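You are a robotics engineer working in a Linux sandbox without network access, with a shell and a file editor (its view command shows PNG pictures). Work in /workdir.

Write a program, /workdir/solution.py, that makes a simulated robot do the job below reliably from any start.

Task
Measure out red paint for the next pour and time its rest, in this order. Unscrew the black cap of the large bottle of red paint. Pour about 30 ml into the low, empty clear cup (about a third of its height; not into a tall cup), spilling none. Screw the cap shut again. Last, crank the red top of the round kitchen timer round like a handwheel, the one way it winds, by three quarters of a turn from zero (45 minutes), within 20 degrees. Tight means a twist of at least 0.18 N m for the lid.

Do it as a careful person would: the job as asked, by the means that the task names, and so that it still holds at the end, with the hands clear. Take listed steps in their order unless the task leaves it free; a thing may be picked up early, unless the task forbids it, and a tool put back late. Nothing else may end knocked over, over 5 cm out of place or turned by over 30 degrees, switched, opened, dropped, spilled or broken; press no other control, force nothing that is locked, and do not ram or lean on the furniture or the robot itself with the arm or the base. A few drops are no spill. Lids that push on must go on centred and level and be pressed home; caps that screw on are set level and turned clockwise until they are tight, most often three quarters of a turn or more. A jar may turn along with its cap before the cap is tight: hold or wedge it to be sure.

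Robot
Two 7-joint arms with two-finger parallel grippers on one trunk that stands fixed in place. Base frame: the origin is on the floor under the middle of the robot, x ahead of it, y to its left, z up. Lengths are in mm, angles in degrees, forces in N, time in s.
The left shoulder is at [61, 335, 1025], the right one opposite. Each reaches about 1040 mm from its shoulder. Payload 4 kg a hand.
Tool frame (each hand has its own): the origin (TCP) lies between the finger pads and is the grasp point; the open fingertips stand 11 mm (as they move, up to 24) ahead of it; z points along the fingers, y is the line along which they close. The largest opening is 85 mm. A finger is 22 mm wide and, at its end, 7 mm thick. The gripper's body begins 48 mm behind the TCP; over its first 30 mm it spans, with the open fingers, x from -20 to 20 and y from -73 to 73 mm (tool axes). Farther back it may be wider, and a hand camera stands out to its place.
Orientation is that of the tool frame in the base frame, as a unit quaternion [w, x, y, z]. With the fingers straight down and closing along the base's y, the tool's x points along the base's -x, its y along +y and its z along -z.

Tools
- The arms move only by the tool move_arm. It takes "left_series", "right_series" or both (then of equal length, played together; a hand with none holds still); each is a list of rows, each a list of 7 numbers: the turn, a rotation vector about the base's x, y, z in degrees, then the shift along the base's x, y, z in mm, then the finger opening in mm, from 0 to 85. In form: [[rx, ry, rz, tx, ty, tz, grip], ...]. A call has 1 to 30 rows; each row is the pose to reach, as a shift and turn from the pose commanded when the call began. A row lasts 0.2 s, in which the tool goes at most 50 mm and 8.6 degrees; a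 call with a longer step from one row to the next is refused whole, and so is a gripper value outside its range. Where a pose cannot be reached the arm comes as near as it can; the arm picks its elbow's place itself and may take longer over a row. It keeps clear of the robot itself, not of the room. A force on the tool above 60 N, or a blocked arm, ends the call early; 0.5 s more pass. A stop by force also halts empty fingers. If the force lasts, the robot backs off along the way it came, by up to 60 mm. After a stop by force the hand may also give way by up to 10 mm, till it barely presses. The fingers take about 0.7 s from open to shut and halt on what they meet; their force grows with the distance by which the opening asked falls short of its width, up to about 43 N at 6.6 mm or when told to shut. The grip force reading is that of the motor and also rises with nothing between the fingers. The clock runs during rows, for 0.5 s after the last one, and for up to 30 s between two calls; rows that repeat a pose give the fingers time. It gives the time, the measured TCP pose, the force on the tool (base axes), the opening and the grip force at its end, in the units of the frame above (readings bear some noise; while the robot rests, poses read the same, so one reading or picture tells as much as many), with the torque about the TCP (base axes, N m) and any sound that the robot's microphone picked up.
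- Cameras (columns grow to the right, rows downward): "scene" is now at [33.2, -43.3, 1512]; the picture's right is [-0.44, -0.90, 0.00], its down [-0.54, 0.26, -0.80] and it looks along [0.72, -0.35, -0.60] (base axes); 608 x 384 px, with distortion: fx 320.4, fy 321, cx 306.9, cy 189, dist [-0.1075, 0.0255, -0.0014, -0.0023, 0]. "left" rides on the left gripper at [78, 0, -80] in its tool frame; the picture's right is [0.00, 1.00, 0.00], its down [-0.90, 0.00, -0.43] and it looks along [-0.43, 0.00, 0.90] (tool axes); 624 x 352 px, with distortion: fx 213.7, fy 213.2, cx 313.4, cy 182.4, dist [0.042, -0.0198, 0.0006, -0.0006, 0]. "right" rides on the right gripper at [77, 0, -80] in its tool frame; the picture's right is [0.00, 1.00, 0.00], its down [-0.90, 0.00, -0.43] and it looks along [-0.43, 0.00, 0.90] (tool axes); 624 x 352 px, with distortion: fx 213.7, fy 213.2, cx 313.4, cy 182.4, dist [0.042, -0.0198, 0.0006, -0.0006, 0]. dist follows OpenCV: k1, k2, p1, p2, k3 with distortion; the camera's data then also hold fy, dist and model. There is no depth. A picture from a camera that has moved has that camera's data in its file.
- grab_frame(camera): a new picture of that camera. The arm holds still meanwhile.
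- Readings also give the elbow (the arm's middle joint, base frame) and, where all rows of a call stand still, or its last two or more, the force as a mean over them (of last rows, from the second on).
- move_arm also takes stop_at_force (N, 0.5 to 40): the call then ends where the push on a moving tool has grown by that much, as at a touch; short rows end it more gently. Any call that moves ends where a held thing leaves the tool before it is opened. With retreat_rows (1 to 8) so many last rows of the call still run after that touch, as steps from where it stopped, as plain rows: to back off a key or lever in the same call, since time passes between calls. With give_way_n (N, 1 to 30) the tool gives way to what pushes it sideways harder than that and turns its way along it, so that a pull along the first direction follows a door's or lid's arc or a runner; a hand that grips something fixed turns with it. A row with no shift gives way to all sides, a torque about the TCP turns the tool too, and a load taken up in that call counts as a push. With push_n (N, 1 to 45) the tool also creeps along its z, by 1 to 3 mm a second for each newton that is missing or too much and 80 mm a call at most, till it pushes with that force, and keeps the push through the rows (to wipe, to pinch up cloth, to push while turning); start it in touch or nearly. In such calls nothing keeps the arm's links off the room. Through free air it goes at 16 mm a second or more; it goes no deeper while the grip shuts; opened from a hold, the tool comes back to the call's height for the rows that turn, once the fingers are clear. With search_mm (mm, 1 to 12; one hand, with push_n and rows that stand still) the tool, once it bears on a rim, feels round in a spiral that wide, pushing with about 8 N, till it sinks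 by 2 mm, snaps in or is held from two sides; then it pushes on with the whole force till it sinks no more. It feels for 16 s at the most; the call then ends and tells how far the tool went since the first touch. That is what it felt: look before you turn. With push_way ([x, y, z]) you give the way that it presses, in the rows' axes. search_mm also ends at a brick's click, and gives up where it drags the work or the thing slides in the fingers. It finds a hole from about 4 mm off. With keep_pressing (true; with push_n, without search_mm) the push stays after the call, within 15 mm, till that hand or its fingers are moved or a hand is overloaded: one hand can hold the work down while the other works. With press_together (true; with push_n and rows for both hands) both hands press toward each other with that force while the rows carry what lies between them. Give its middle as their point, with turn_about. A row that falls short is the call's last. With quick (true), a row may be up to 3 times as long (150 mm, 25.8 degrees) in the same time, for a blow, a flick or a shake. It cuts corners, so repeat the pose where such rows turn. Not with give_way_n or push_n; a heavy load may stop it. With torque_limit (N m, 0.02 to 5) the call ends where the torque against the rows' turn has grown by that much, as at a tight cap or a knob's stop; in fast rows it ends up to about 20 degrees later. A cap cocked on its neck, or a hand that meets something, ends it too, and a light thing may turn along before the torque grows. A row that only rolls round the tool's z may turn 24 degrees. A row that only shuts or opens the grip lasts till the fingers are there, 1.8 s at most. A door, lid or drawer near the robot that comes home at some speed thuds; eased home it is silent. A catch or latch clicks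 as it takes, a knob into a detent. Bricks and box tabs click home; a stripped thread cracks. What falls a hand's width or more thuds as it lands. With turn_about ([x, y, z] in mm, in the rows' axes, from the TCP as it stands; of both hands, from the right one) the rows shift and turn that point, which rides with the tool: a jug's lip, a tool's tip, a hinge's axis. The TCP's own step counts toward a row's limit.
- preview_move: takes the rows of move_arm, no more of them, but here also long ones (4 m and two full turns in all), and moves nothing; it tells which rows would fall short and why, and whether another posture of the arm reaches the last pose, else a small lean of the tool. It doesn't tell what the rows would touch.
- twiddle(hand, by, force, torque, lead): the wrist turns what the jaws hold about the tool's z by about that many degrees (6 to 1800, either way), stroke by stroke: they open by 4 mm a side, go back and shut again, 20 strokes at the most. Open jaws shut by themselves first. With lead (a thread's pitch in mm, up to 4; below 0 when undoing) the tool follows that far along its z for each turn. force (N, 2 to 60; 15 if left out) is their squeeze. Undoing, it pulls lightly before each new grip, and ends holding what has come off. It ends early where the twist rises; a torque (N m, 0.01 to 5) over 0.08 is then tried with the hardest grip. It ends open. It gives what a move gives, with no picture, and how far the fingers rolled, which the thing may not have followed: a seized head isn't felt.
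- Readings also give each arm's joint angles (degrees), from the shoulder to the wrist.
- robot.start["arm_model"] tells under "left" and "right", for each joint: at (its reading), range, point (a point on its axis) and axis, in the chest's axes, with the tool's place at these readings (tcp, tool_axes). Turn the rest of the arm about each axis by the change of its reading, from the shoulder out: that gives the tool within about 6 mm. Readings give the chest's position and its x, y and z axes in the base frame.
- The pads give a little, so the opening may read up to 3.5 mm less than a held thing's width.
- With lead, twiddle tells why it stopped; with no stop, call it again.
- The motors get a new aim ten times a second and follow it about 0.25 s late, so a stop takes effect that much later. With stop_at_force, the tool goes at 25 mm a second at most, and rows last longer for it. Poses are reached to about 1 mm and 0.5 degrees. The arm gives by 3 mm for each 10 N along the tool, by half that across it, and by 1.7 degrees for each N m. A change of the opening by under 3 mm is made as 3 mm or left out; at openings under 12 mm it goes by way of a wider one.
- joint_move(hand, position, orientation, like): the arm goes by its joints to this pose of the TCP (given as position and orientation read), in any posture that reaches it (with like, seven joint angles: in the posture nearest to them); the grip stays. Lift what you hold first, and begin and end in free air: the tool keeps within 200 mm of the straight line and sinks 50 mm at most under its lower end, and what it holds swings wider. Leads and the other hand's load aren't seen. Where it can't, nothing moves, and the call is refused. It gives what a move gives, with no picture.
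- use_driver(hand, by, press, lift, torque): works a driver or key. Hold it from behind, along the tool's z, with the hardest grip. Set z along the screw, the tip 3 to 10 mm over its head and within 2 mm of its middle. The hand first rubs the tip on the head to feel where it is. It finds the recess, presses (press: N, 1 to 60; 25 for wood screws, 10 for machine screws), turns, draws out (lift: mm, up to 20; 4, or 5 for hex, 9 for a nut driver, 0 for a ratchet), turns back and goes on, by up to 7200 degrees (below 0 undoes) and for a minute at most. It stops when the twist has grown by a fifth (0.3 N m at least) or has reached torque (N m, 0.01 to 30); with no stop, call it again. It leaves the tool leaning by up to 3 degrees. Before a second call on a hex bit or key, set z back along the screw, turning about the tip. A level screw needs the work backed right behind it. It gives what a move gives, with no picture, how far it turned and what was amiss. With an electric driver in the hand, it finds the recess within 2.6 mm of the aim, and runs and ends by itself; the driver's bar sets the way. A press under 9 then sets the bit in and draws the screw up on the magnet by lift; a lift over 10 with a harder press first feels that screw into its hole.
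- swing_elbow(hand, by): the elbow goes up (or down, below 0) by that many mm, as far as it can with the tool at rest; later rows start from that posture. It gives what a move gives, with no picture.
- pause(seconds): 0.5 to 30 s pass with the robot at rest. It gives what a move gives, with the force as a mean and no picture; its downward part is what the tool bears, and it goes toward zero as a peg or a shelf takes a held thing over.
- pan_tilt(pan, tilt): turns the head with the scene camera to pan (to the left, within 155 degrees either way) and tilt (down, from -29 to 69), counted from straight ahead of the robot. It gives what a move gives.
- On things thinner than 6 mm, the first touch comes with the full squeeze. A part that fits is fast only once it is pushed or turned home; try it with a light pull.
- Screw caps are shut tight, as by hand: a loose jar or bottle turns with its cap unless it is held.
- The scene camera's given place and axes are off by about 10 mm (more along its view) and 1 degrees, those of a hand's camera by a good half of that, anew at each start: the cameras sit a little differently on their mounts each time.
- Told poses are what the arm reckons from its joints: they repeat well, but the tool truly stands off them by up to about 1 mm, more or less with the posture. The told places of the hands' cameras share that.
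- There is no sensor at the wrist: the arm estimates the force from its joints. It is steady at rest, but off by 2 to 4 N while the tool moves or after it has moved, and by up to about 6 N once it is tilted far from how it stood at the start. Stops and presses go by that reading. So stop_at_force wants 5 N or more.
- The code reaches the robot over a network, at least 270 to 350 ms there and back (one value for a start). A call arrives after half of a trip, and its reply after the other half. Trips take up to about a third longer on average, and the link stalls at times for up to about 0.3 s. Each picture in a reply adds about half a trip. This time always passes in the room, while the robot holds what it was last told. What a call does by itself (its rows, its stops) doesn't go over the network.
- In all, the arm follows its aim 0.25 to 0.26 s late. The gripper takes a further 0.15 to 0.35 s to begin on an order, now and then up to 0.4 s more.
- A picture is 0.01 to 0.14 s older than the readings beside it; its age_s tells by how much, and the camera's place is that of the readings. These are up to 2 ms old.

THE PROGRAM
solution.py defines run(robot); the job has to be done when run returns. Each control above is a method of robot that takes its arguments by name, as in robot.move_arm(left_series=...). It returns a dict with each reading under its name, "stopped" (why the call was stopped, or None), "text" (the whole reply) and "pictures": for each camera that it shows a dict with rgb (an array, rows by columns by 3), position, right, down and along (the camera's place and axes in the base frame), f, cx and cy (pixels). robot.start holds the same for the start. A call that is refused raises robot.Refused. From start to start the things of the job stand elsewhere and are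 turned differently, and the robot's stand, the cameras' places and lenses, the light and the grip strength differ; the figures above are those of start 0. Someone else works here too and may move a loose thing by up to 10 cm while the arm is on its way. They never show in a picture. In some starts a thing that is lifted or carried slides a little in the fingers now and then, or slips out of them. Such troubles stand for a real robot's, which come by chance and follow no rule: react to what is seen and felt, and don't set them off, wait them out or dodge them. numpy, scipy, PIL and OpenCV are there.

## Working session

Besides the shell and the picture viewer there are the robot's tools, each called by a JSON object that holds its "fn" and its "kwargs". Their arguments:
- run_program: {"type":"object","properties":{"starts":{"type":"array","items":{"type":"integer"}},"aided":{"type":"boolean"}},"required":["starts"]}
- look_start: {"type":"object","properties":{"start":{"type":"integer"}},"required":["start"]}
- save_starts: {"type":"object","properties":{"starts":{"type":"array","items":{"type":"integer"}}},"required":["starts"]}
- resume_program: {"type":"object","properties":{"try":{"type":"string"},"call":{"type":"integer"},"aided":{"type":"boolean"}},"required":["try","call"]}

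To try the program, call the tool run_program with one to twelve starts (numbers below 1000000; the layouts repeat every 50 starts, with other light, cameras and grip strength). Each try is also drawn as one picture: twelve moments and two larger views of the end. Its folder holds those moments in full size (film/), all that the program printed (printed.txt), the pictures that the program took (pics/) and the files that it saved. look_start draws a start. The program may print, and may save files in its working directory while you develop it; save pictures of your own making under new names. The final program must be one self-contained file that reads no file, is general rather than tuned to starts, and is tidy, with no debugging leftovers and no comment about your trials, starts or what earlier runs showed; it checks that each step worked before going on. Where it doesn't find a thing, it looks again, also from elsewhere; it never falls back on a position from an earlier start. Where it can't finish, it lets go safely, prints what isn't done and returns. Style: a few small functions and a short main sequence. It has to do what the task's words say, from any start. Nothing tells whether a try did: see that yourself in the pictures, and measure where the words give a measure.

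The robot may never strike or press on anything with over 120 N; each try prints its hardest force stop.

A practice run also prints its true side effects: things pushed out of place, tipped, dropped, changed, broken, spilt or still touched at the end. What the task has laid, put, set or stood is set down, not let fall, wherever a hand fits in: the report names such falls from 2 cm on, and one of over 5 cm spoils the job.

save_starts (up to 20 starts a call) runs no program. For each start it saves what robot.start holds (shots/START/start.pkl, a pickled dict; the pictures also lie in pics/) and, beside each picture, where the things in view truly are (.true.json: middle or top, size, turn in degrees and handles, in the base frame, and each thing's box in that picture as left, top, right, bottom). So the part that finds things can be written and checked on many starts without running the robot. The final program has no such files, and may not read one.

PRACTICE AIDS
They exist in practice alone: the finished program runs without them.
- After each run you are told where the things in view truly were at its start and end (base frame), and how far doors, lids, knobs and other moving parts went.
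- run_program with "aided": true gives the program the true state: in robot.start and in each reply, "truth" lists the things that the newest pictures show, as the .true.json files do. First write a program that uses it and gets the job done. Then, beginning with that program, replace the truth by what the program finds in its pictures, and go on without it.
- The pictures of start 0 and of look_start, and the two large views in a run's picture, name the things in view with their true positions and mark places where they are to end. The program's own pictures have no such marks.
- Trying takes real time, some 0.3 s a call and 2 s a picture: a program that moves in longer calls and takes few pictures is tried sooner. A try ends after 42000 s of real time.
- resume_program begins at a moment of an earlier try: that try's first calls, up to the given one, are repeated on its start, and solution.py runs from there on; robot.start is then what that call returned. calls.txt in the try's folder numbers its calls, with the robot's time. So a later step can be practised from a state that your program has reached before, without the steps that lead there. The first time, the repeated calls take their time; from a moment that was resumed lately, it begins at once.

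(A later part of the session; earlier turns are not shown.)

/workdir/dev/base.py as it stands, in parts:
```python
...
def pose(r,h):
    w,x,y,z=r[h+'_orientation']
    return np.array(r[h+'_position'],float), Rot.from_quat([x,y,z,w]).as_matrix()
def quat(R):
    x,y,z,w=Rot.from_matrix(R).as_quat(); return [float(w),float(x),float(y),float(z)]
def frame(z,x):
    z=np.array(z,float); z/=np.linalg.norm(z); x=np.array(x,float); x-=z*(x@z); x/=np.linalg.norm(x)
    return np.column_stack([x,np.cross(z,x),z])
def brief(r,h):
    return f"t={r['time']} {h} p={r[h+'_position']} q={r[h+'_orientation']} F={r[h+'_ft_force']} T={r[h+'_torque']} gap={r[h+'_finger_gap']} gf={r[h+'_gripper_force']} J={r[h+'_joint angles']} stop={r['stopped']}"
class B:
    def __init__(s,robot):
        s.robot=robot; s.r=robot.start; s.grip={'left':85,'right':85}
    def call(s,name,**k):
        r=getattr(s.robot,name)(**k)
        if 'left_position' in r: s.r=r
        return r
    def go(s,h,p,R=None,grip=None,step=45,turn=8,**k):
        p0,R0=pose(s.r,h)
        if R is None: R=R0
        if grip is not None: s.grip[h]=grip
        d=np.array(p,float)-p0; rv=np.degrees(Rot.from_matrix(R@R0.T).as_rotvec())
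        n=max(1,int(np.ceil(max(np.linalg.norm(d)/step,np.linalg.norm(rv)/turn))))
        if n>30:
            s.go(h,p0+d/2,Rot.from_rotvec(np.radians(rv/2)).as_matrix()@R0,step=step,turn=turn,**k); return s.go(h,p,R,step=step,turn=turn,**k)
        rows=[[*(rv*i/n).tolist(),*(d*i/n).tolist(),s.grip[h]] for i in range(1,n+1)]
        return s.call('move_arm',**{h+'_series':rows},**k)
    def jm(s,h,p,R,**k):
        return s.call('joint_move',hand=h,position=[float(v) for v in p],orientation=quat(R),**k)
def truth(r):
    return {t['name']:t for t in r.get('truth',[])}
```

```bash
cd /workdir; ls -R runs/004_start0; cut -c1-600 runs/004_start0/printed.txt; cat runs/004_start0/calls.txt
```

```text
runs/004_start0:
calls.txt
film
film.png
pics
printed.txt
solution.py

runs/004_start0/film:
00_0s.png
01_0s.png
02_5s.png
03_5s.png
04_11s.png
05_11s.png
06_19s.png
07_19s.png
08_22s.png
09_22s.png
10_23s.png
11_23s.png

runs/004_start0/pics:
000_left.json
000_left.png
000_right.json
000_right.png
000_scene.json
000_scene.png
003_right.json
003_right.png
006_right.json
006_right.png
012_left.json
012_left.png
013_scene.json
013_scene.png
[{'name': 'large paint bottle', 'centre': [870.0, 73.0, 854.0], 'size': [51.0, 51.0, 148.0], 'yaw': -131.0, 'tilt': 0, 'foot_top_z': [780.0, 928.0]}, {'name': 'clean paint cup', 'centre': [684.0, -329.0, 802.0], 'size': [71.0, 69.0, 44.0], 'yaw': -29.0, 'tilt': 0, 'foot_top_z': [780.0, 824.0]}, {'name': 'dial', 'centre': [700.0, -502.0, 828.0], 'moves': 'turns', 'axis': [0.0, 0.0, -1.0], 'pivot': [700.0, -502.0, 819.0], 'now': 0.0, 'shut_open': [0.0, 355.0]}]
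time: 3.6
left_position: [438.1, 139.8, 1090.1]
left_orientation: [0.0, 0.0, 1.0, 0.0]
left_ft_force: [-0.8, 0.1, -0.9]
left_torque: [-0.03, -0.16, 0.07]
left_finger_gap: 85.2
left_gripper_force: 0.0
left_joint angles: [6.4, 17.5, -28.3, 79.8, 8.2, 84.8, 145.6]
left_elbow: [182.9, 321.9, 1427.0]
right_position: [700.1, -501.3, 950.1]
right_orientation: [0.0, 0.0, 1.0, 0.002]
right_ft_force: [0.1, -0.5, 0.8]
right_torque: [0.0, 0.05, -0.09]
right_finger_gap: 85.2
right_gripper_force: 0.1
right_joint angles: [-28.9, 69.1, -82.4, 32.8, 72.0, 103.4, 175.4]
right_elbow: [396.9, -529.0, 1180.8]
right joints allow a turn about the tool's z of: [360.0, 0.0]
chest position: [-0.3, 0.0, 1024.7]
chest axes: [[1.0, 0.0, 0.0001], [0.0, 1.0, -0.0001], [-0.0001, 0.0001, 1.0]]
head pan, tilt: [-25.9, 36.7]
dict_keys(['stopped', 'text', 'time', 'left_position', 'left_orientation', 'left_ft_force', 'left_torque', 'left_finger_gap', 'left_gripper_force', 'left_joint angles', 'left_elbow', 'right_position', 'right_orientation', 'right_ft_force', 'right_torque', 'right_finger_gap', 'right_gripper_force', 'right_joint angles', 'right_elbow', "right joints allow a turn about the tool's z of", 'chest position', 'chest axes', 'head pan, tilt', 'truth', 'pictures']) []
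taken
dict_keys(['stopped', 'text', 'taken', 'truth', 'pictures']) ['right']
time: 19.1
left_position: [700.0, 159.9, 949.8]
left_orientation: [0.152, 0.734, -0.175, 0.639]
left_ft_force: [-2.7, -0.1, -1.3]
left_torque: [0.03, -0.17, 0.52]
left_finger_gap: 85.2
left_gripper_force: 0.0
left_joint angles: [-24.3, 59.5, -42.4, 120.8, 18.3, -61.1, 31.5]
left_elbow: [386.1, 485.0, 1242.1]
right_position: [684.1, -328.3, 1049.6]
right_orientation: [0.001, -0.001, 1.0, -0.001]
right_ft_force: [-0.7, -1.2, 0.4]
right_torque: [0.02, -0.26, -0.02]
right_finger_gap: 85.2
right_gripper_force: 0.1
right_joint angles: [-13.5, 60.3, -81.7, 30.4, 67.5, 111.3, 161.1]
right_elbow: [410.1, -425.1, 1239.1]
chest position: [-0.2, -0.1, 1024.7]
chest axes: [[1.0, 0.0, 0.0], [0.0, 1.0, 0.0], [0.0, 0.0, 1.0]]
head pan, tilt: [-25.9, 36.7]
t=21.2 left p=[790.2, 113.3, 862.1] q=[0.15, 0.732, -0.172, 0.641] F=[-3.9, 0.2, -0.6] T=[0.07, -0.11, 0.57] gap=85.2 gf=0.1 J=[-14.5, 73.8, -38.5, 99.3, 20.8, -56.8, 30.7] stop=None
[{'name': 'large paint bottle', 'centre': [870.0, 73.0, 854.0], 'size': [51.0, 51.0, 148.0], 'yaw': -131.0, 'tilt': 0, 'foot_top_z': [780.0, 928.0]}, {'name': 'clean paint cup', 'centre': [684.0, -329.0, 802.0], 'size': [71.0, 69.0, 44.0], 'yaw': -29.0, 'tilt': 0, 'foot_top_z': [780.0, 824.0]}, {'name': 'dial', 'centre': [700.0, -502.0, 828.0], 'moves': 'turns', 'axis': [0.0, 0.0, -1.0], 'pivot': [700.0, -502.0, 819.0], 'now': 0.0, 'shut_open': [0.0, 355.0]}, {'name': 'lid', 'centre': [870.0, 73.0, 921.0], 'size': [36.0, 36.0, 21.0], 'yaw': -131.0, 'tilt': 0, 'foot_top_z': [910.0, 931.0]}, {'n
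left hand would fall short: row 1 (row 1: the arm is stretched; short by 136.0 mm and 0.0 degrees; no clear posture reaches the last pose from here)
1 3.6 s move_arm
2 4.8 s move_arm
3 5.2 s grab_frame
4 7.8 s move_arm
5 8.1 s grab_frame
6 10.7 s move_arm
7 19.1 s joint_move
8 21.2 s move_arm
9 21.6 s grab_frame
10 22.2 s grab_frame
11 22.7 s preview_move
```

View /workdir/runs/004_start0/film.png

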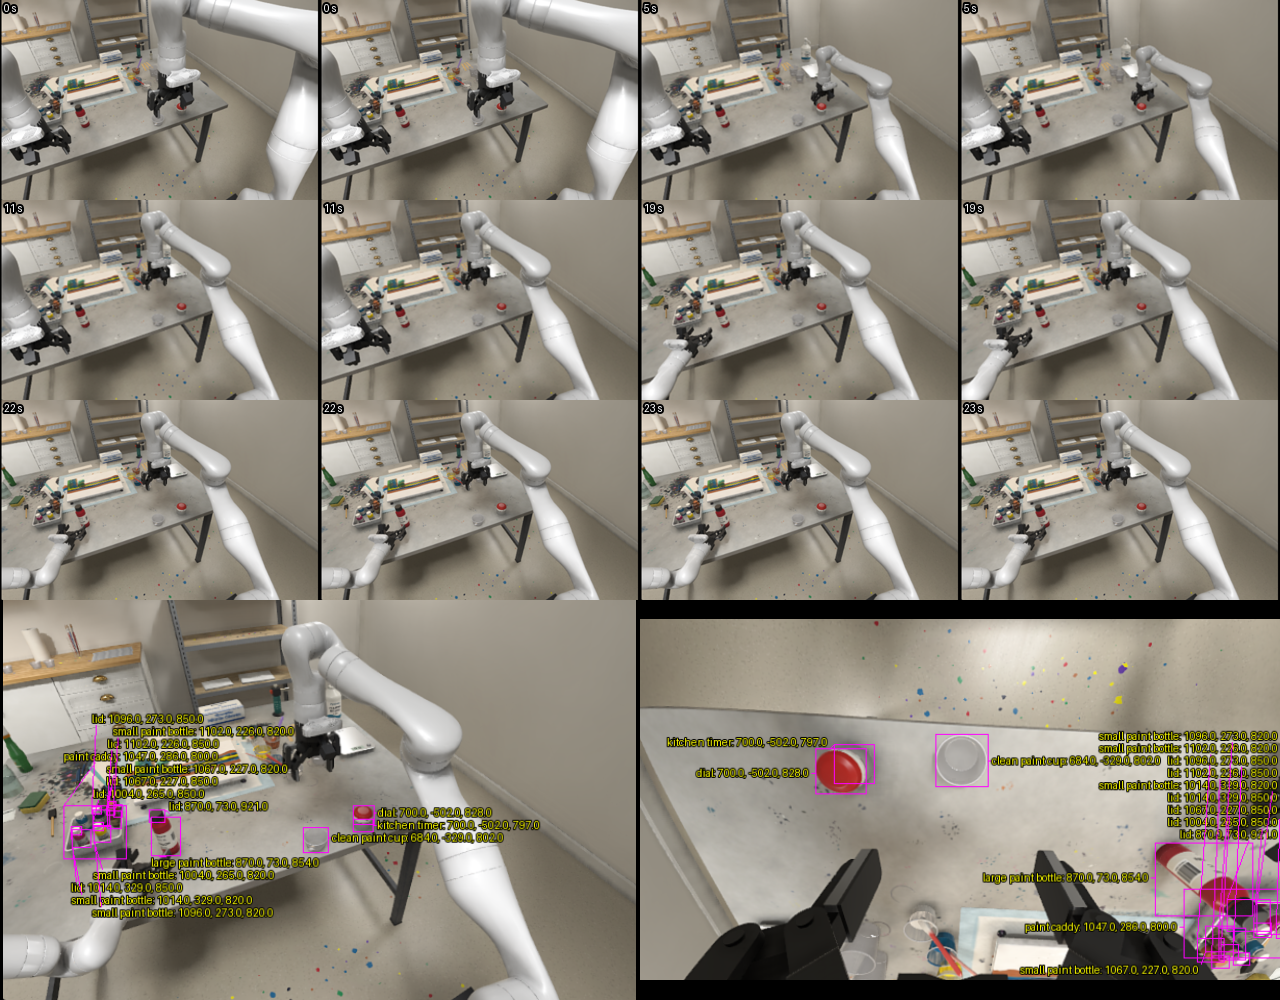

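```bash
cd /workdir; cat > dev/mont.py <<'E'
import sys
from PIL import Image, ImageDraw
# usage: mont.py out cols scale [crop=l,t,r,b] files...
out=sys.argv[1]; cols=int(sys.argv[2]); sc=float(sys.argv[3]); fs=sys.argv[4:]; crop=None
if fs[0].startswith('crop='): crop=tuple(map(int,fs[0][5:].split(','))); fs=fs[1:]
ims=[Image.open(f).convert('RGB') for f in fs]
if crop: ims=[i.crop(crop) for i in ims]
ims=[i.resize((int(i.width*sc),int(i.height*sc)),Image.BICUBIC) for i in ims]
w=max(i.width for i in ims); h=max(i.height for i in ims)
m=Image.new('RGB',(w*cols,h*((len(ims)+cols-1)//cols)))
for k,i in enumerate(ims):
    m.paste(i,(w*(k%cols),h*(k//cols))); ImageDraw.Draw(m).text((w*(k%cols)+3,h*(k//cols)+3),fs[k].split('/')[-1][:-4],fill=(0,255,0))
m.save(out)
E
python3 dev/mont.py /tmp/a.png 2 1.3 runs/004_start0/pics/{003_right,006_right,012_left,013_scene}.png
```

```text
(no output)
```

View /tmp/a.png

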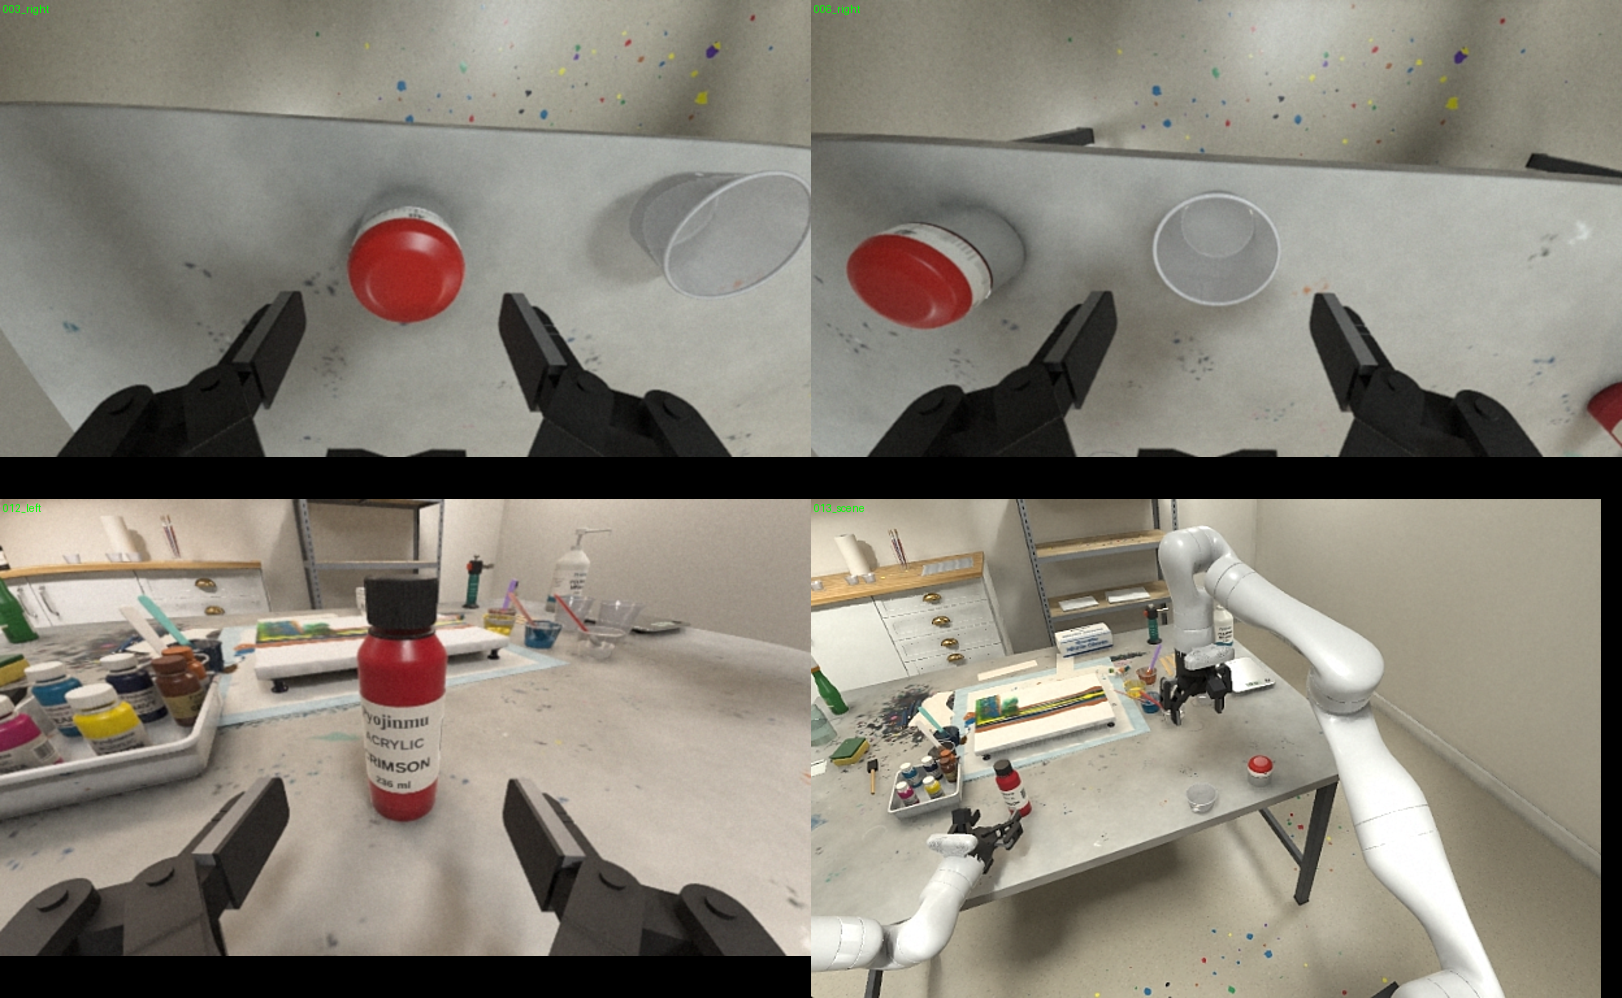

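```bash
cd /workdir; cat > dev/e2.py <<'E'
def tool(az,pitch):
    a,p=np.radians([az,pitch]); z=[np.cos(a)*np.cos(p),np.sin(a)*np.cos(p),-np.sin(p)]
    return frame(z,[np.cos(a)*np.sin(p),np.sin(a)*np.sin(p),np.cos(p)])
def tr(b,cam='scene'):
    r=b.call('grab_frame',camera=cam); t=truth(r)
    print('   ',{k:(v['centre'],v.get('yaw'),v.get('now')) for k,v in t.items() if k in('dial','kitchen timer')})
def run(robot):
    b=B(robot)
    T=np.array([700,-502,780.])
    S=tool(-15,5)
    r=b.jm('right',T+[0,0,160]-S[:,2]*60,S); print(brief(r,'right'))
    r=b.go('right',T+[0,0,-20+60]-S[:,2]*70,S); print(brief(r,'right')); tr(b,'right')
    r=b.go('right',T+[0,0,130]-S[:,2]*70,S)
    S=tool(20,50)
    r=b.go('right',T+[0,0,50]-S[:,2]*70,S); print(brief(r,'right')); tr(b,'right')
    P=T+[0,0,47]
    r=b.go('right',P,S); print(brief(r,'right')); tr(b,'right')
    r=b.go('right',P,S,grip=0); print(brief(r,'right'))
    r=b.call('pause',seconds=1); print(brief(r,'right')); tr(b,'right')
    for az in (0,-20,-40,-60):
        r=b.go('right',P,tool(az,50),turn=5); print(brief(r,'right')); tr(b,'right')
    r=b.go('right',P,None,grip=85); print(brief(r,'right')); tr(b,'right')
    r=b.go('right',P+[0,0,60],None); tr(b,'right')
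    r=b.call('pause',seconds=30); tr(b,'right')
E
cat dev/base.py dev/e2.py > solution.py
```

```text
(no output)
```

{"fn": "run_program", "kwargs": {"starts": [0], "aided": true}}

```text
start 0: the program ran to its end; ended at 72 s after 25 calls; force stops 0; side effects: none; picture: runs/005_start0/film.png
truly, at the start (base frame, mm): large paint bottle middle [870.0, 73.0, 854.0], turned -131.0 degrees; clean paint cup middle [684.0, -329.0, 802.0], turned -29.0 degrees; dial middle [700.0, -502.0, 828.0], turned to 0.0 degrees (shut 0.0, open 355.0)
truly, at the end (base frame, mm): large paint bottle middle [870.0, 73.0, 854.0], turned -131.0 degrees; clean paint cup middle [684.0, -329.0, 802.0], turned -29.0 degrees; dial middle [701.0, -502.0, 828.0], turned to 0.1 degrees (shut 0.0, open 355.0); kitchen timer middle [701.0, -502.0, 797.0], turned -60.0 degrees; paint cup middle [1055.0, -413.0, 802.0], turned -93.0 degrees; silicone spatula middle [1074.0, -378.0, 834.0], turned 63.0 degrees; tall mixing cup middle [1114.0, -551.0, 817.0], turned -93.0 degrees
truly, parts that move: dial turns from 0 (shut) to 355 (open) degrees: 0 at the start, 0 to 0.1 on the way, 0.1 at the end
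502.0, 828.0], None, 0.0), 'kitchen timer': ([700.0, -502.0, 797.0], 20.0, None)}
t=21.6 right p=[700.1, -500.7, 827.4] q=[-0.06, 0.926, 0.164, 0.336] F=[0.0, -0.2, 1.8] T=[0.08, -0.16, 0.07] gap=85.2 gf=0.0 J=[-26.0, 47.8, 3.1, 92.5, 106.2, -32.0, -69.6] stop=None
    {'dial': ([700.0, -502.0, 828.0], None, 0.0), 'kitchen timer': ([700.0, -502.0, 797.0], 20.0, None)}
t=24.2 right p=[700.2, -502.0, 826.7] q=[-0.061, 0.925, 0.165, 0.337] F=[0.5, 0.9, 2.4] T=[-0.27, 0.2, 0.04] gap=62.1 gf=42.5 J=[-26.1, 48.0, 3.2, 92.3, 106.3, -32.3, -69.5] stop=None
t=26.0 right p=[700.2, -502.0, 826.7] q=[-0.061, 0.925, 0.165, 0.337] F=[0.2, 1.0, 2.2] T=[-0.3, 0.17, 0.02] gap=62.1 gf=42.6 J=[-26.2, 48.0, 3.2, 92.3, 106.3, -32.3, -69.5] stop=None
    {'dial': ([700.0, -503.0, 828.0], None, 0.1), 'kitchen timer': ([700.0, -503.0, 797.0], 20.0, None)}
t=28.4 right p=[699.3, -501.5, 826.7] q=[0.0, 0.939, -0.001, 0.344] F=[0.8, -0.2, 0.6] T=[0.05, 0.02, 0.03] gap=62.1 gf=42.5 J=[-20.9, 44.7, 0.8, 101.3, 73.2, -14.6, -56.5] stop=None
    {'dial': ([699.0, -502.0, 828.0], None, 0.1), 'kitchen timer': ([699.0, -502.0, 797.0], 0.0, None)}
t=30.6 right p=[700.4, -503.2, 827.1] q=[0.062, 0.927, -0.164, 0.333] F=[0.9, -0.7, 0.0] T=[0.18, 0.1, 0.04] gap=62.1 gf=42.5 J=[-1.3, 44.8, 17.8, 102.6, 44.5, -7.8, -56.6] stop=None
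    {'dial': ([700.0, -503.0, 828.0], None, 0.1), 'kitchen timer': ([700.0, -503.0, 798.0], -20.0, None)}
t=33.5 right p=[699.9, -502.7, 827.4] q=[0.115, 0.883, -0.32, 0.325] F=[0.9, 1.2, -0.1] T=[0.02, 0.07, -0.09] gap=62.1 gf=42.1 J=[13.3, 48.7, 30.0, 98.8, 28.8, 3.6, -67.2] stop=None
    {'dial': ([700.0, -503.0, 829.0], None, 0.1), 'kitchen timer': ([700.0, -503.0, 798.0], -40.0, None)}
t=35.9 right p=[699.5, -501.0, 826.7] q=[0.171, 0.813, -0.473, 0.295] F=[1.9, 0.9, -0.1] T=[-0.05, 0.04, -0.03] gap=62.1 gf=42.4 J=[18.4, 53.8, 32.6, 86.9, 21.3, 25.5, -80.6] stop=None
    {'dial': ([699.0, -502.0, 828.0], None, 0.1), 'kitchen timer': ([699.0, -502.0, 798.0], -60.0, None)}
t=38.0 right p=[700.5, -502.7, 828.0] q=[0.171, 0.813, -0.473, 0.295] F=[0.8, 0.7, -0.5] T=[0.08, -0.07, 0.15] gap=85.2 gf=0.1 J=[18.1, 53.7, 32.4, 86.6, 21.3, 25.7, -80.3] stop=None
    {'dial': ([701.0, -502.0, 828.0], None, 0.1), 'kitchen timer': ([701.0, -502.0, 797.0], -60.0, None)}
    {'dial': ([701.0, -502.0, 828.0], None, 0.1), 'kitchen timer': ([701.0, -502.0, 797.0], -60.0, None)}
    {'dial': ([701.0, -502.0, 828.0], None, 0.1), 'kitchen timer': ([701.0, -502.0, 797.0], -60.0, None)}
```

```bash
cd /workdir; ls runs/005_start0/pics/*.png; head -5 runs/005_start0/printed.txt; f=$(ls runs/005_start0/pics/*right.png | sed -n 2,5p); python3 dev/mont.py /tmp/a.png 2 2.5 crop=160,80,480,352 $f
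```

```text
runs/005_start0/pics/000_left.png
runs/005_start0/pics/000_right.png
runs/005_start0/pics/000_scene.png
runs/005_start0/pics/004_right.png
runs/005_start0/pics/008_right.png
runs/005_start0/pics/010_right.png
runs/005_start0/pics/014_right.png
runs/005_start0/pics/016_right.png
runs/005_start0/pics/019_right.png
runs/005_start0/pics/021_right.png
runs/005_start0/pics/024_right.png
runs/005_start0/pics/026_right.png
runs/005_start0/pics/028_right.png
runs/005_start0/pics/031_right.png
t=10.4 right p=[642.6, -486.8, 945.0] q=[0.088, 0.732, -0.093, 0.669] F=[-0.5, 0.1, 0.0] T=[0.15, -0.03, 0.07] gap=85.2 gf=0.1 J=[-29.1, 54.2, -18.0, 134.2, 2.1, -91.2, 15.1] stop=None
t=12.7 right p=[632.0, -483.8, 827.3] q=[0.088, 0.73, -0.1, 0.671] F=[0.4, 0.3, 0.0] T=[0.17, -0.16, 0.02] gap=85.2 gf=0.1 J=[-26.3, 75.2, -13.1, 128.5, 6.6, -106.7, 15.0] stop=None
    {'dial': ([700.0, -502.0, 828.0], None, 0.0), 'kitchen timer': ([700.0, -502.0, 797.0], 20.0, None)}
t=19.1 right p=[657.2, -518.2, 883.5] q=[-0.058, 0.925, 0.161, 0.339] F=[0.0, -1.1, 1.4] T=[0.25, -0.05, 0.17] gap=85.2 gf=0.0 J=[-28.6, 39.4, 5.3, 97.5, 111.0, -36.5, -72.6] stop=None
    {'dial': ([700.0, -502.0, 828.0], None, 0.0), 'kitchen timer': ([700.0, -502.0, 797.0], 20.0, None)}
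```

View /tmp/a.png

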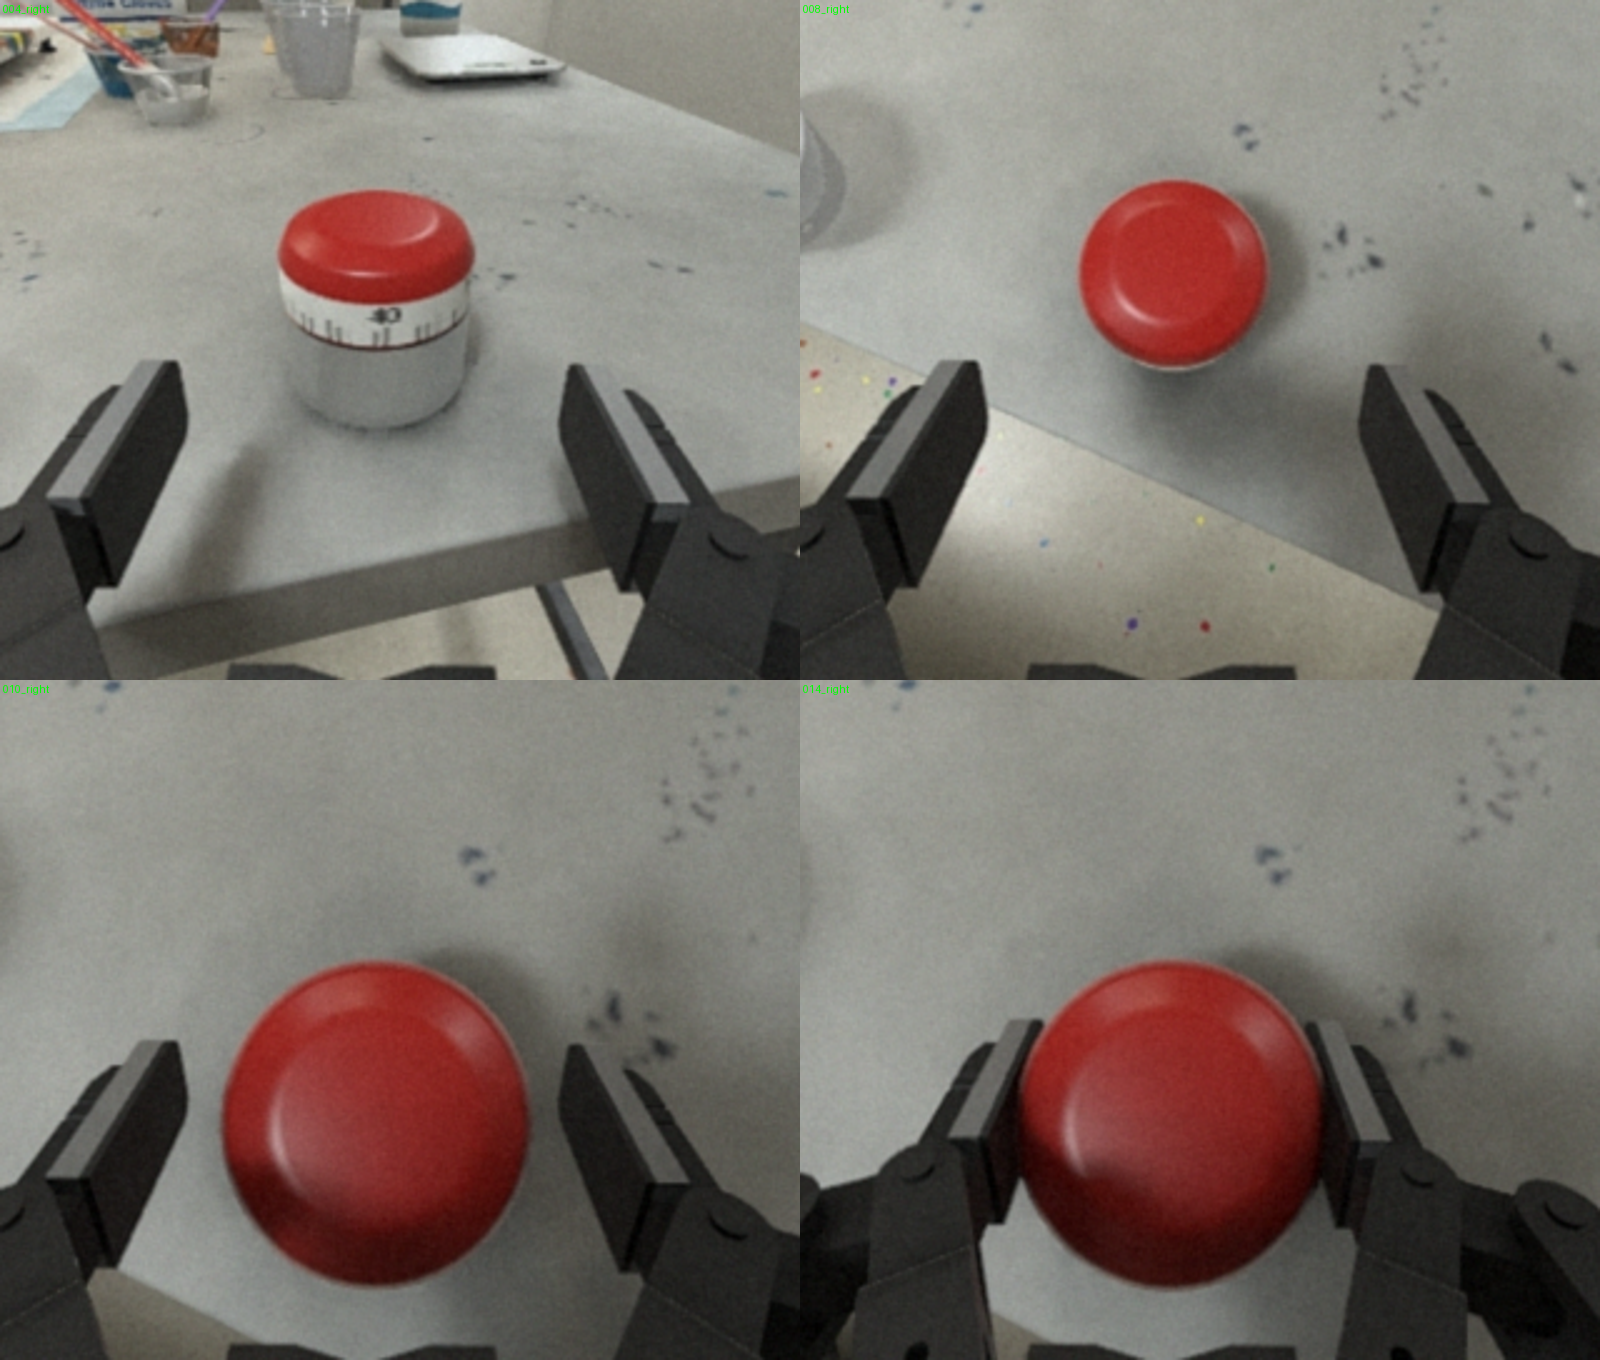

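```bash
cd /workdir; cat >> dev/base.py <<'E'
def tool(az,pitch):
    a,p=np.radians([az,pitch]); z=[np.cos(a)*np.cos(p),np.sin(a)*np.cos(p),-np.sin(p)]
    return frame(z,[np.cos(a)*np.sin(p),np.sin(a)*np.sin(p),np.cos(p)])
def short(r,h):
    return f"t={r['time']} p={r[h+'_position']} F={r[h+'_ft_force']} T={r[h+'_torque']} gap={r[h+'_finger_gap']} gf={r[h+'_gripper_force']} stop={r['stopped']}"
E
cat > dev/e2.py <<'E'
def tr(b,cam='scene'):
    r=b.call('grab_frame',camera=cam); t=truth(r)
    print('   ',{k:(v['centre'],v.get('yaw'),v.get('now')) for k,v in t.items() if k in('dial','kitchen timer')})
def run(robot):
    b=B(robot)
    T=np.array([700,-502,780.])
    S=tool(10,50)
    r=b.jm('right',T+[0,0,160]-S[:,2]*60,S); print(brief(r,'right'))
    P=T+[0,0,58]
    r=b.go('right',P-S[:,2]*50,S);r=b.go('right',P,S)
    r=b.go('right',P,S,grip=0); print(short(r,'right')); tr(b,'right')
    r=b.go('right',P,tool(-10,50),turn=5); print(short(r,'right')); tr(b,'right')
    r=b.go('right',P-[0,0,3],tool(-10,50),turn=5); print(short(r,'right'))
    r=b.go('right',P-[0,0,3],tool(-30,50),turn=5); print(short(r,'right')); tr(b,'right')
    r=b.go('right',P-[0,0,6],tool(-30,50),turn=5); print(short(r,'right'))
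    r=b.go('right',P-[0,0,6],tool(-50,50),turn=5); print(short(r,'right')); tr(b,'right')
    r=b.go('right',P-[0,0,6],tool(-30,50),turn=5); print(short(r,'right')); tr(b,'right')
    r=b.go('right',P,None,grip=85); print(short(r,'right')); tr(b,'right')
    r=b.go('right',P+[0,0,60],None); tr(b,'right')
    r=b.call('pause',seconds=30); tr(b,'right')
E
cat dev/base.py dev/e2.py > solution.py
```

```text
(no output)
```

{"fn": "run_program", "kwargs": {"starts": [0], "aided": true}}

```text
start 0: the program ran to its end; ended at 57 s after 21 calls; force stops 0; side effects: none; picture: runs/006_start0/film.png
truly, at the start (base frame, mm): large paint bottle middle [870.0, 73.0, 854.0], turned -131.0 degrees; clean paint cup middle [684.0, -329.0, 802.0], turned -29.0 degrees; dial middle [700.0, -502.0, 828.0], turned to 0.0 degrees (shut 0.0, open 355.0)
truly, at the end (base frame, mm): large paint bottle middle [870.0, 73.0, 854.0], turned -131.0 degrees; clean paint cup middle [684.0, -329.0, 802.0], turned -29.0 degrees; dial middle [702.0, -504.0, 828.0], turned to 19.6 degrees (shut 0.0, open 355.0); kitchen timer middle [702.0, -504.0, 797.0], turned 2.0 degrees; paint cup middle [1055.0, -413.0, 802.0], turned -93.0 degrees; silicone spatula middle [1074.0, -378.0, 834.0], turned 63.0 degrees; tall mixing cup middle [1114.0, -551.0, 817.0], turned -93.0 degrees
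truly, parts that move: dial turns from 0 (shut) to 355 (open) degrees: 0 at the start, 0 to 42 on the way, 19.6 at the end
t=4.8 right p=[662.1, -508.2, 985.6] q=[-0.029, 0.936, 0.081, 0.341] F=[-0.1, 0.8, 1.3] T=[0.06, 0.05, -0.04] gap=85.2 gf=0.1 J=[-37.1, 28.8, -13.9, 95.5, -36.1, 27.8, 64.8] stop=None
t=9.5 p=[699.8, -502.2, 839.6] F=[1.0, 0.5, 3.3] T=[-0.07, 0.19, 0.08] gap=61.2 gf=42.7 stop=None
    {'dial': ([701.0, -503.0, 828.0], None, 0.1), 'kitchen timer': ([701.0, -503.0, 797.0], 20.0, None)}
t=11.8 p=[699.9, -501.0, 839.8] F=[-0.9, 1.1, 4.1] T=[0.31, -0.19, -0.08] gap=61.2 gf=42.5 stop=None
    {'dial': ([701.0, -502.0, 828.0], None, 3.1), 'kitchen timer': ([701.0, -502.0, 797.0], 4.0, None)}
t=13.4 p=[700.2, -501.8, 839.4] F=[-4.3, 1.7, 10.4] T=[0.23, -0.1, 0.0] gap=61.2 gf=42.8 stop=None
t=15.1 p=[700.9, -502.2, 839.4] F=[-2.8, 3.0, 14.7] T=[-0.06, -0.09, 0.1] gap=61.2 gf=43.0 stop=None
    {'dial': ([702.0, -503.0, 828.0], None, 21.5), 'kitchen timer': ([702.0, -503.0, 797.0], 2.0, None)}
t=16.7 p=[701.4, -502.6, 839.4] F=[-5.0, 2.6, 24.2] T=[0.18, 0.05, -0.1] gap=61.2 gf=42.3 stop=None
t=18.5 p=[701.6, -502.4, 839.2] F=[-5.8, 1.5, 31.8] T=[0.3, -0.23, 0.15] gap=61.2 gf=42.3 stop=None
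    {'dial': ([702.0, -504.0, 828.0], None, 42.0), 'kitchen timer': ([702.0, -504.0, 797.0], 2.0, None)}
t=20.7 p=[701.2, -502.4, 838.7] F=[-7.7, 2.6, 40.8] T=[0.31, 0.09, 0.21] gap=61.2 gf=43.0 stop=None
    {'dial': ([703.0, -504.0, 828.0], None, 23.0), 'kitchen timer': ([703.0, -504.0, 797.0], 2.0, None)}
t=22.8 p=[695.2, -501.1, 805.6] F=[0.9, 0.3, 0.9] T=[0.16, 0.14, -0.01] gap=85.2 gf=0.0 stop=None
    {'dial': ([702.0, -504.0, 828.0], None, 23.0), 'kitchen timer': ([702.0, -504.0, 797.0], 2.0, None)}
    {'dial': ([702.0, -504.0, 828.0], None, 22.8), 'kitchen timer': ([702.0, -504.0, 797.0], 2.0, None)}
    {'dial': ([702.0, -504.0, 828.0], None, 19.6), 'kitchen timer': ([702.0, -504.0, 797.0], 2.0, None)}
```

```bash
cd /workdir; cat $(ls -d runs/* | tail -1)/printed.txt
```

```text
t=4.8 right p=[662.1, -508.2, 985.6] q=[-0.029, 0.936, 0.081, 0.341] F=[-0.1, 0.8, 1.3] T=[0.06, 0.05, -0.04] gap=85.2 gf=0.1 J=[-37.1, 28.8, -13.9, 95.5, -36.1, 27.8, 64.8] stop=None
t=9.5 p=[699.8, -502.2, 839.6] F=[1.0, 0.5, 3.3] T=[-0.07, 0.19, 0.08] gap=61.2 gf=42.7 stop=None
    {'dial': ([701.0, -503.0, 828.0], None, 0.1), 'kitchen timer': ([701.0, -503.0, 797.0], 20.0, None)}
t=11.8 p=[699.9, -501.0, 839.8] F=[-0.9, 1.1, 4.1] T=[0.31, -0.19, -0.08] gap=61.2 gf=42.5 stop=None
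    {'dial': ([701.0, -502.0, 828.0], None, 3.1), 'kitchen timer': ([701.0, -502.0, 797.0], 4.0, None)}
t=13.4 p=[700.2, -501.8, 839.4] F=[-4.3, 1.7, 10.4] T=[0.23, -0.1, 0.0] gap=61.2 gf=42.8 stop=None
t=15.1 p=[700.9, -502.2, 839.4] F=[-2.8, 3.0, 14.7] T=[-0.06, -0.09, 0.1] gap=61.2 gf=43.0 stop=None
    {'dial': ([702.0, -503.0, 828.0], None, 21.5), 'kitchen timer': ([702.0, -503.0, 797.0], 2.0, None)}
t=16.7 p=[701.4, -502.6, 839.4] F=[-5.0, 2.6, 24.2] T=[0.18, 0.05, -0.1] gap=61.2 gf=42.3 stop=None
t=18.5 p=[701.6, -502.4, 839.2] F=[-5.8, 1.5, 31.8] T=[0.3, -0.23, 0.15] gap=61.2 gf=42.3 stop=None
    {'dial': ([702.0, -504.0, 828.0], None, 42.0), 'kitchen timer': ([702.0, -504.0, 797.0], 2.0, None)}
t=20.7 p=[701.2, -502.4, 838.7] F=[-7.7, 2.6, 40.8] T=[0.31, 0.09, 0.21] gap=61.2 gf=43.0 stop=None
    {'dial': ([703.0, -504.0, 828.0], None, 23.0), 'kitchen timer': ([703.0, -504.0, 797.0], 2.0, None)}
t=22.8 p=[695.2, -501.1, 805.6] F=[0.9, 0.3, 0.9] T=[0.16, 0.14, -0.01] gap=85.2 gf=0.0 stop=None
    {'dial': ([702.0, -504.0, 828.0], None, 23.0), 'kitchen timer': ([702.0, -504.0, 797.0], 2.0, None)}
    {'dial': ([702.0, -504.0, 828.0], None, 22.8), 'kitchen timer': ([702.0, -504.0, 797.0], 2.0, None)}
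    {'dial': ([702.0, -504.0, 828.0], None, 19.6), 'kitchen timer': ([702.0, -504.0, 797.0], 2.0, None)}
```

```bash
cd /workdir; python3 - <<'E'
s=open('dev/base.py').read()
a=s.index('class B:'); b=s.index('def truth')
s=s[:a]+'''class B:
    def __init__(s,robot):
        s.robot=robot; s.r=robot.start; s.grip={h:(85 if s.r[h+'_finger_gap']>80 else 0) for h in('left','right')}
        s.cmd={h:pose(s.r,h) for h in('left','right')}
    def sync(s,h): s.cmd[h]=pose(s.r,h)
    def call(s,name,**k):
        r=getattr(s.robot,name)(**k)
        if 'left_position' in r: s.r=r
        return r
    def go(s,h,p=None,R=None,grip=None,step=45,turn=8,about=None,**k):
        p0,R0=s.cmd[h]
        if R is None: R=R0
        if p is None: p=p0
        if grip is not None: s.grip[h]=grip
        d=np.array(p,float)-p0; rv=np.degrees(Rot.from_matrix(R@R0.T).as_rotvec())
        n=max(1,int(np.ceil(max(np.linalg.norm(d)/step,np.linalg.norm(rv)/turn))))
        if n>30:
            s.go(h,p0+d/2,Rot.from_rotvec(np.radians(rv/2)).as_matrix()@R0,step=step,turn=turn,**k); return s.go(h,p,R,step=step,turn=turn,**k)
        rows=[[*(rv*i/n).tolist(),*(d*i/n).tolist(),s.grip[h]] for i in range(1,n+1)]
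        r=s.call('move_arm',**{h+'_series':rows},**k)
        s.cmd[h]=(np.array(p,float),R)
        if r['stopped']: s.sync(h)
        return r
    def jm(s,h,p,R,**k):
        r=s.call('joint_move',hand=h,position=[float(v) for v in p],orientation=quat(R),**k); s.cmd[h]=(np.array(p,float),R); return r
def extra(r):
    return ' / '.join(l for l in r['text'].split('\\n') if not l.startswith(('left_','right_','chest','head','time')))
'''+s[b:]
open('dev/base.py','w').write(s)
E
cat > dev/e3.py <<'E'
def tr(b,cam='scene'):
    r=b.call('grab_frame',camera=cam)
    for t in r['truth']:
        if t['name'] in('large paint bottle','clean paint cup') or (t['name']=='lid' and t['size'][0]>30): print('   ',{k:v for k,v in t.items() if k not in('size','box')})
def run(robot):
    b=B(robot)
    B0=np.array([870,73,780.]); C=np.array([684,-329,780.]); W=np.array([690,-160,780.])
    S=tool(-25,6); G=np.array([0,0,66.])
    r=b.jm('left',B0+G-S[:,2]*120+[0,0,80],S); print(brief(r,'left'))
    r=b.go('left',B0+G-S[:,2]*90); r=b.go('left',B0+G,step=25); tr(b,'left')
    r=b.go('left',grip=0); print(short(r,'left'),extra(r)); tr(b,'left')
    r=b.call('pause',seconds=1); print(short(r,'left'))
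    r=b.go('left',B0+G+[0,0,20]); r=b.call('pause',seconds=1); print(short(r,'left'),extra(r))
    S=tool(-35,6)
    r=b.go('left',W+G+[0,0,20],S); print(brief(r,'left'),extra(r))
    r=b.go('left',W+G-[0,0,4],S,stop_at_force=6); print(short(r,'left'),extra(r)); tr(b,'left')
    r=b.go('left',b.cmd['left'][0]+[0,0,0.01]); print(short(r,'left'),extra(r))
    D=tool(55+180,90)
    D=tool(-125,90)
    r=b.jm('right',W+[0,0,200],D); print(brief(r,'right'),extra(r)); tr(b,'right')
    r=b.go('right',W+[0,0,146],grip=55); print(brief(r,'right'),extra(r)); tr(b,'right'); tr(b,'left')
    r=b.go('right',grip=0); print(short(r,'right'),short(r,'left'),extra(r)); tr(b,'right'); tr(b,'left')
    for i in range(3):
        r=b.call('twiddle',hand='right',by=-720,force=40,torque=1.5,lead=-3); print(brief(r,'right'),short(r,'left'),extra(r)); tr(b,'left')
        if r['right_finger_gap']<38: break
    b.sync('right'); b.grip['right']=0
    r=b.go('right',b.cmd['right'][0]+[0,0,40],stop_at_force=10); print(short(r,'right'),extra(r));  tr(b,'right'); tr(b,'left'); tr(b)
E
cat dev/base.py dev/e3.py > solution.py
```

```text
(no output)
```

{"fn": "run_program", "kwargs": {"starts": [0], "aided": true}}

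```text
start 0: the program ran to its end; ended at 67 s after 27 calls; force stops 0; side effects: stock crimson is still touched; stock crimson/cap is still touched; picture: runs/007_start0/film.png
truly, at the start (base frame, mm): large paint bottle middle [870.0, 73.0, 854.0], turned -131.0 degrees; clean paint cup middle [684.0, -329.0, 802.0], turned -29.0 degrees; dial middle [700.0, -502.0, 828.0], turned to 0.0 degrees (shut 0.0, open 355.0)
truly, at the end (base frame, mm): large paint bottle middle [691.0, -160.0, 854.0], turned -140.0 degrees; clean paint cup middle [684.0, -329.0, 802.0], turned -29.0 degrees; dial middle [700.0, -502.0, 828.0], turned to 0.0 degrees (shut 0.0, open 355.0); lid middle [691.0, -160.0, 969.0], turned 169.0 degrees; kitchen timer middle [700.0, -502.0, 797.0], turned 20.0 degrees; silicone spatula middle [1074.0, -378.0, 834.0], turned 63.0 degrees; paint cup middle [1055.0, -413.0, 802.0], turned -93.0 degrees
truly, parts that move: dial turns from 0 (shut) to 355 (open) degrees: 0 at the start, 0 to 0 on the way, 0 at the end
e': 'lid', 'centre': [691.0, -160.0, 921.0], 'yaw': -140.0, 'tilt': 0, 'foot_top_z': [910.0, 932.0]}
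    {'name': 'large paint bottle', 'centre': [691.0, -160.0, 854.0], 'yaw': -140.0, 'tilt': 0, 'foot_top_z': [780.0, 928.0]}
    {'name': 'clean paint cup', 'centre': [684.0, -329.0, 802.0], 'yaw': -29.0, 'tilt': 0, 'foot_top_z': [780.0, 824.0]}
    {'name': 'lid', 'centre': [691.0, -160.0, 921.0], 'yaw': -140.0, 'tilt': 0, 'foot_top_z': [910.0, 932.0]}
t=62.2 right p=[688.9, -159.6, 934.6] q=[-0.001, -0.045, 0.999, 0.002] F=[1.0, 0.8, -0.3] T=[-0.24, 0.19, -0.17] gap=36.0 gf=41.9 J=[4.6, 57.5, -35.7, 40.8, 29.3, 87.7, 158.1] stop=it has come off its thread and is still held t=62.2 p=[691.0, -159.7, 847.0] F=[-5.2, -0.6, 3.5] T=[0.17, -0.1, 0.81] gap=48.9 gf=42.1 stop=it has come off its thread and is still held fingers rolled: -310.0 / strokes: 2 / stopped: it has come off its thread and is still held
    {'name': 'large paint bottle', 'centre': [691.0, -160.0, 854.0], 'yaw': -140.0, 'tilt': 0, 'foot_top_z': [780.0, 928.0]}
    {'name': 'clean paint cup', 'centre': [684.0, -329.0, 802.0], 'yaw': -29.0, 'tilt': 0, 'foot_top_z': [780.0, 824.0]}
    {'name': 'lid', 'centre': [690.0, -160.0, 929.0], 'yaw': 169.0, 'tilt': 0, 'foot_top_z': [918.0, 939.0]}
t=65.2 p=[688.9, -159.4, 974.8] F=[0.8, 1.0, 1.0] T=[-0.39, -0.02, -0.16] gap=36.0 gf=41.9 stop=None right joints allow a turn about the tool's z of: [350.0, -20.0]
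    {'name': 'large paint bottle', 'centre': [691.0, -160.0, 854.0], 'yaw': -140.0, 'tilt': 0, 'foot_top_z': [780.0, 928.0]}
    {'name': 'clean paint cup', 'centre': [684.0, -329.0, 802.0], 'yaw': -29.0, 'tilt': 0, 'foot_top_z': [780.0, 824.0]}
    {'name': 'lid', 'centre': [691.0, -160.0, 969.0], 'yaw': 169.0, 'tilt': 0, 'foot_top_z': [958.0, 979.0]}
    {'name': 'large paint bottle', 'centre': [691.0, -160.0, 854.0], 'yaw': -140.0, 'tilt': 0, 'foot_top_z': [780.0, 928.0]}
    {'name': 'clean paint cup', 'centre': [684.0, -329.0, 802.0], 'yaw': -29.0, 'tilt': 0, 'foot_top_z': [780.0, 824.0]}
    {'name': 'lid', 'centre': [691.0, -160.0, 969.0], 'yaw': 169.0, 'tilt': 0, 'foot_top_z': [958.0, 979.0]}
    {'name': 'large paint bottle', 'centre': [691.0, -160.0, 854.0], 'yaw': -140.0, 'tilt': 0, 'foot_top_z': [780.0, 928.0]}
    {'name': 'clean paint cup', 'centre': [684.0, -329.0, 802.0], 'yaw': -29.0, 'tilt': 0, 'foot_top_z': [780.0, 824.0]}
    {'name': 'lid', 'centre': [691.0, -160.0, 969.0], 'yaw': 169.0, 'tilt': 0, 'foot_top_z': [958.0, 979.0]}
```

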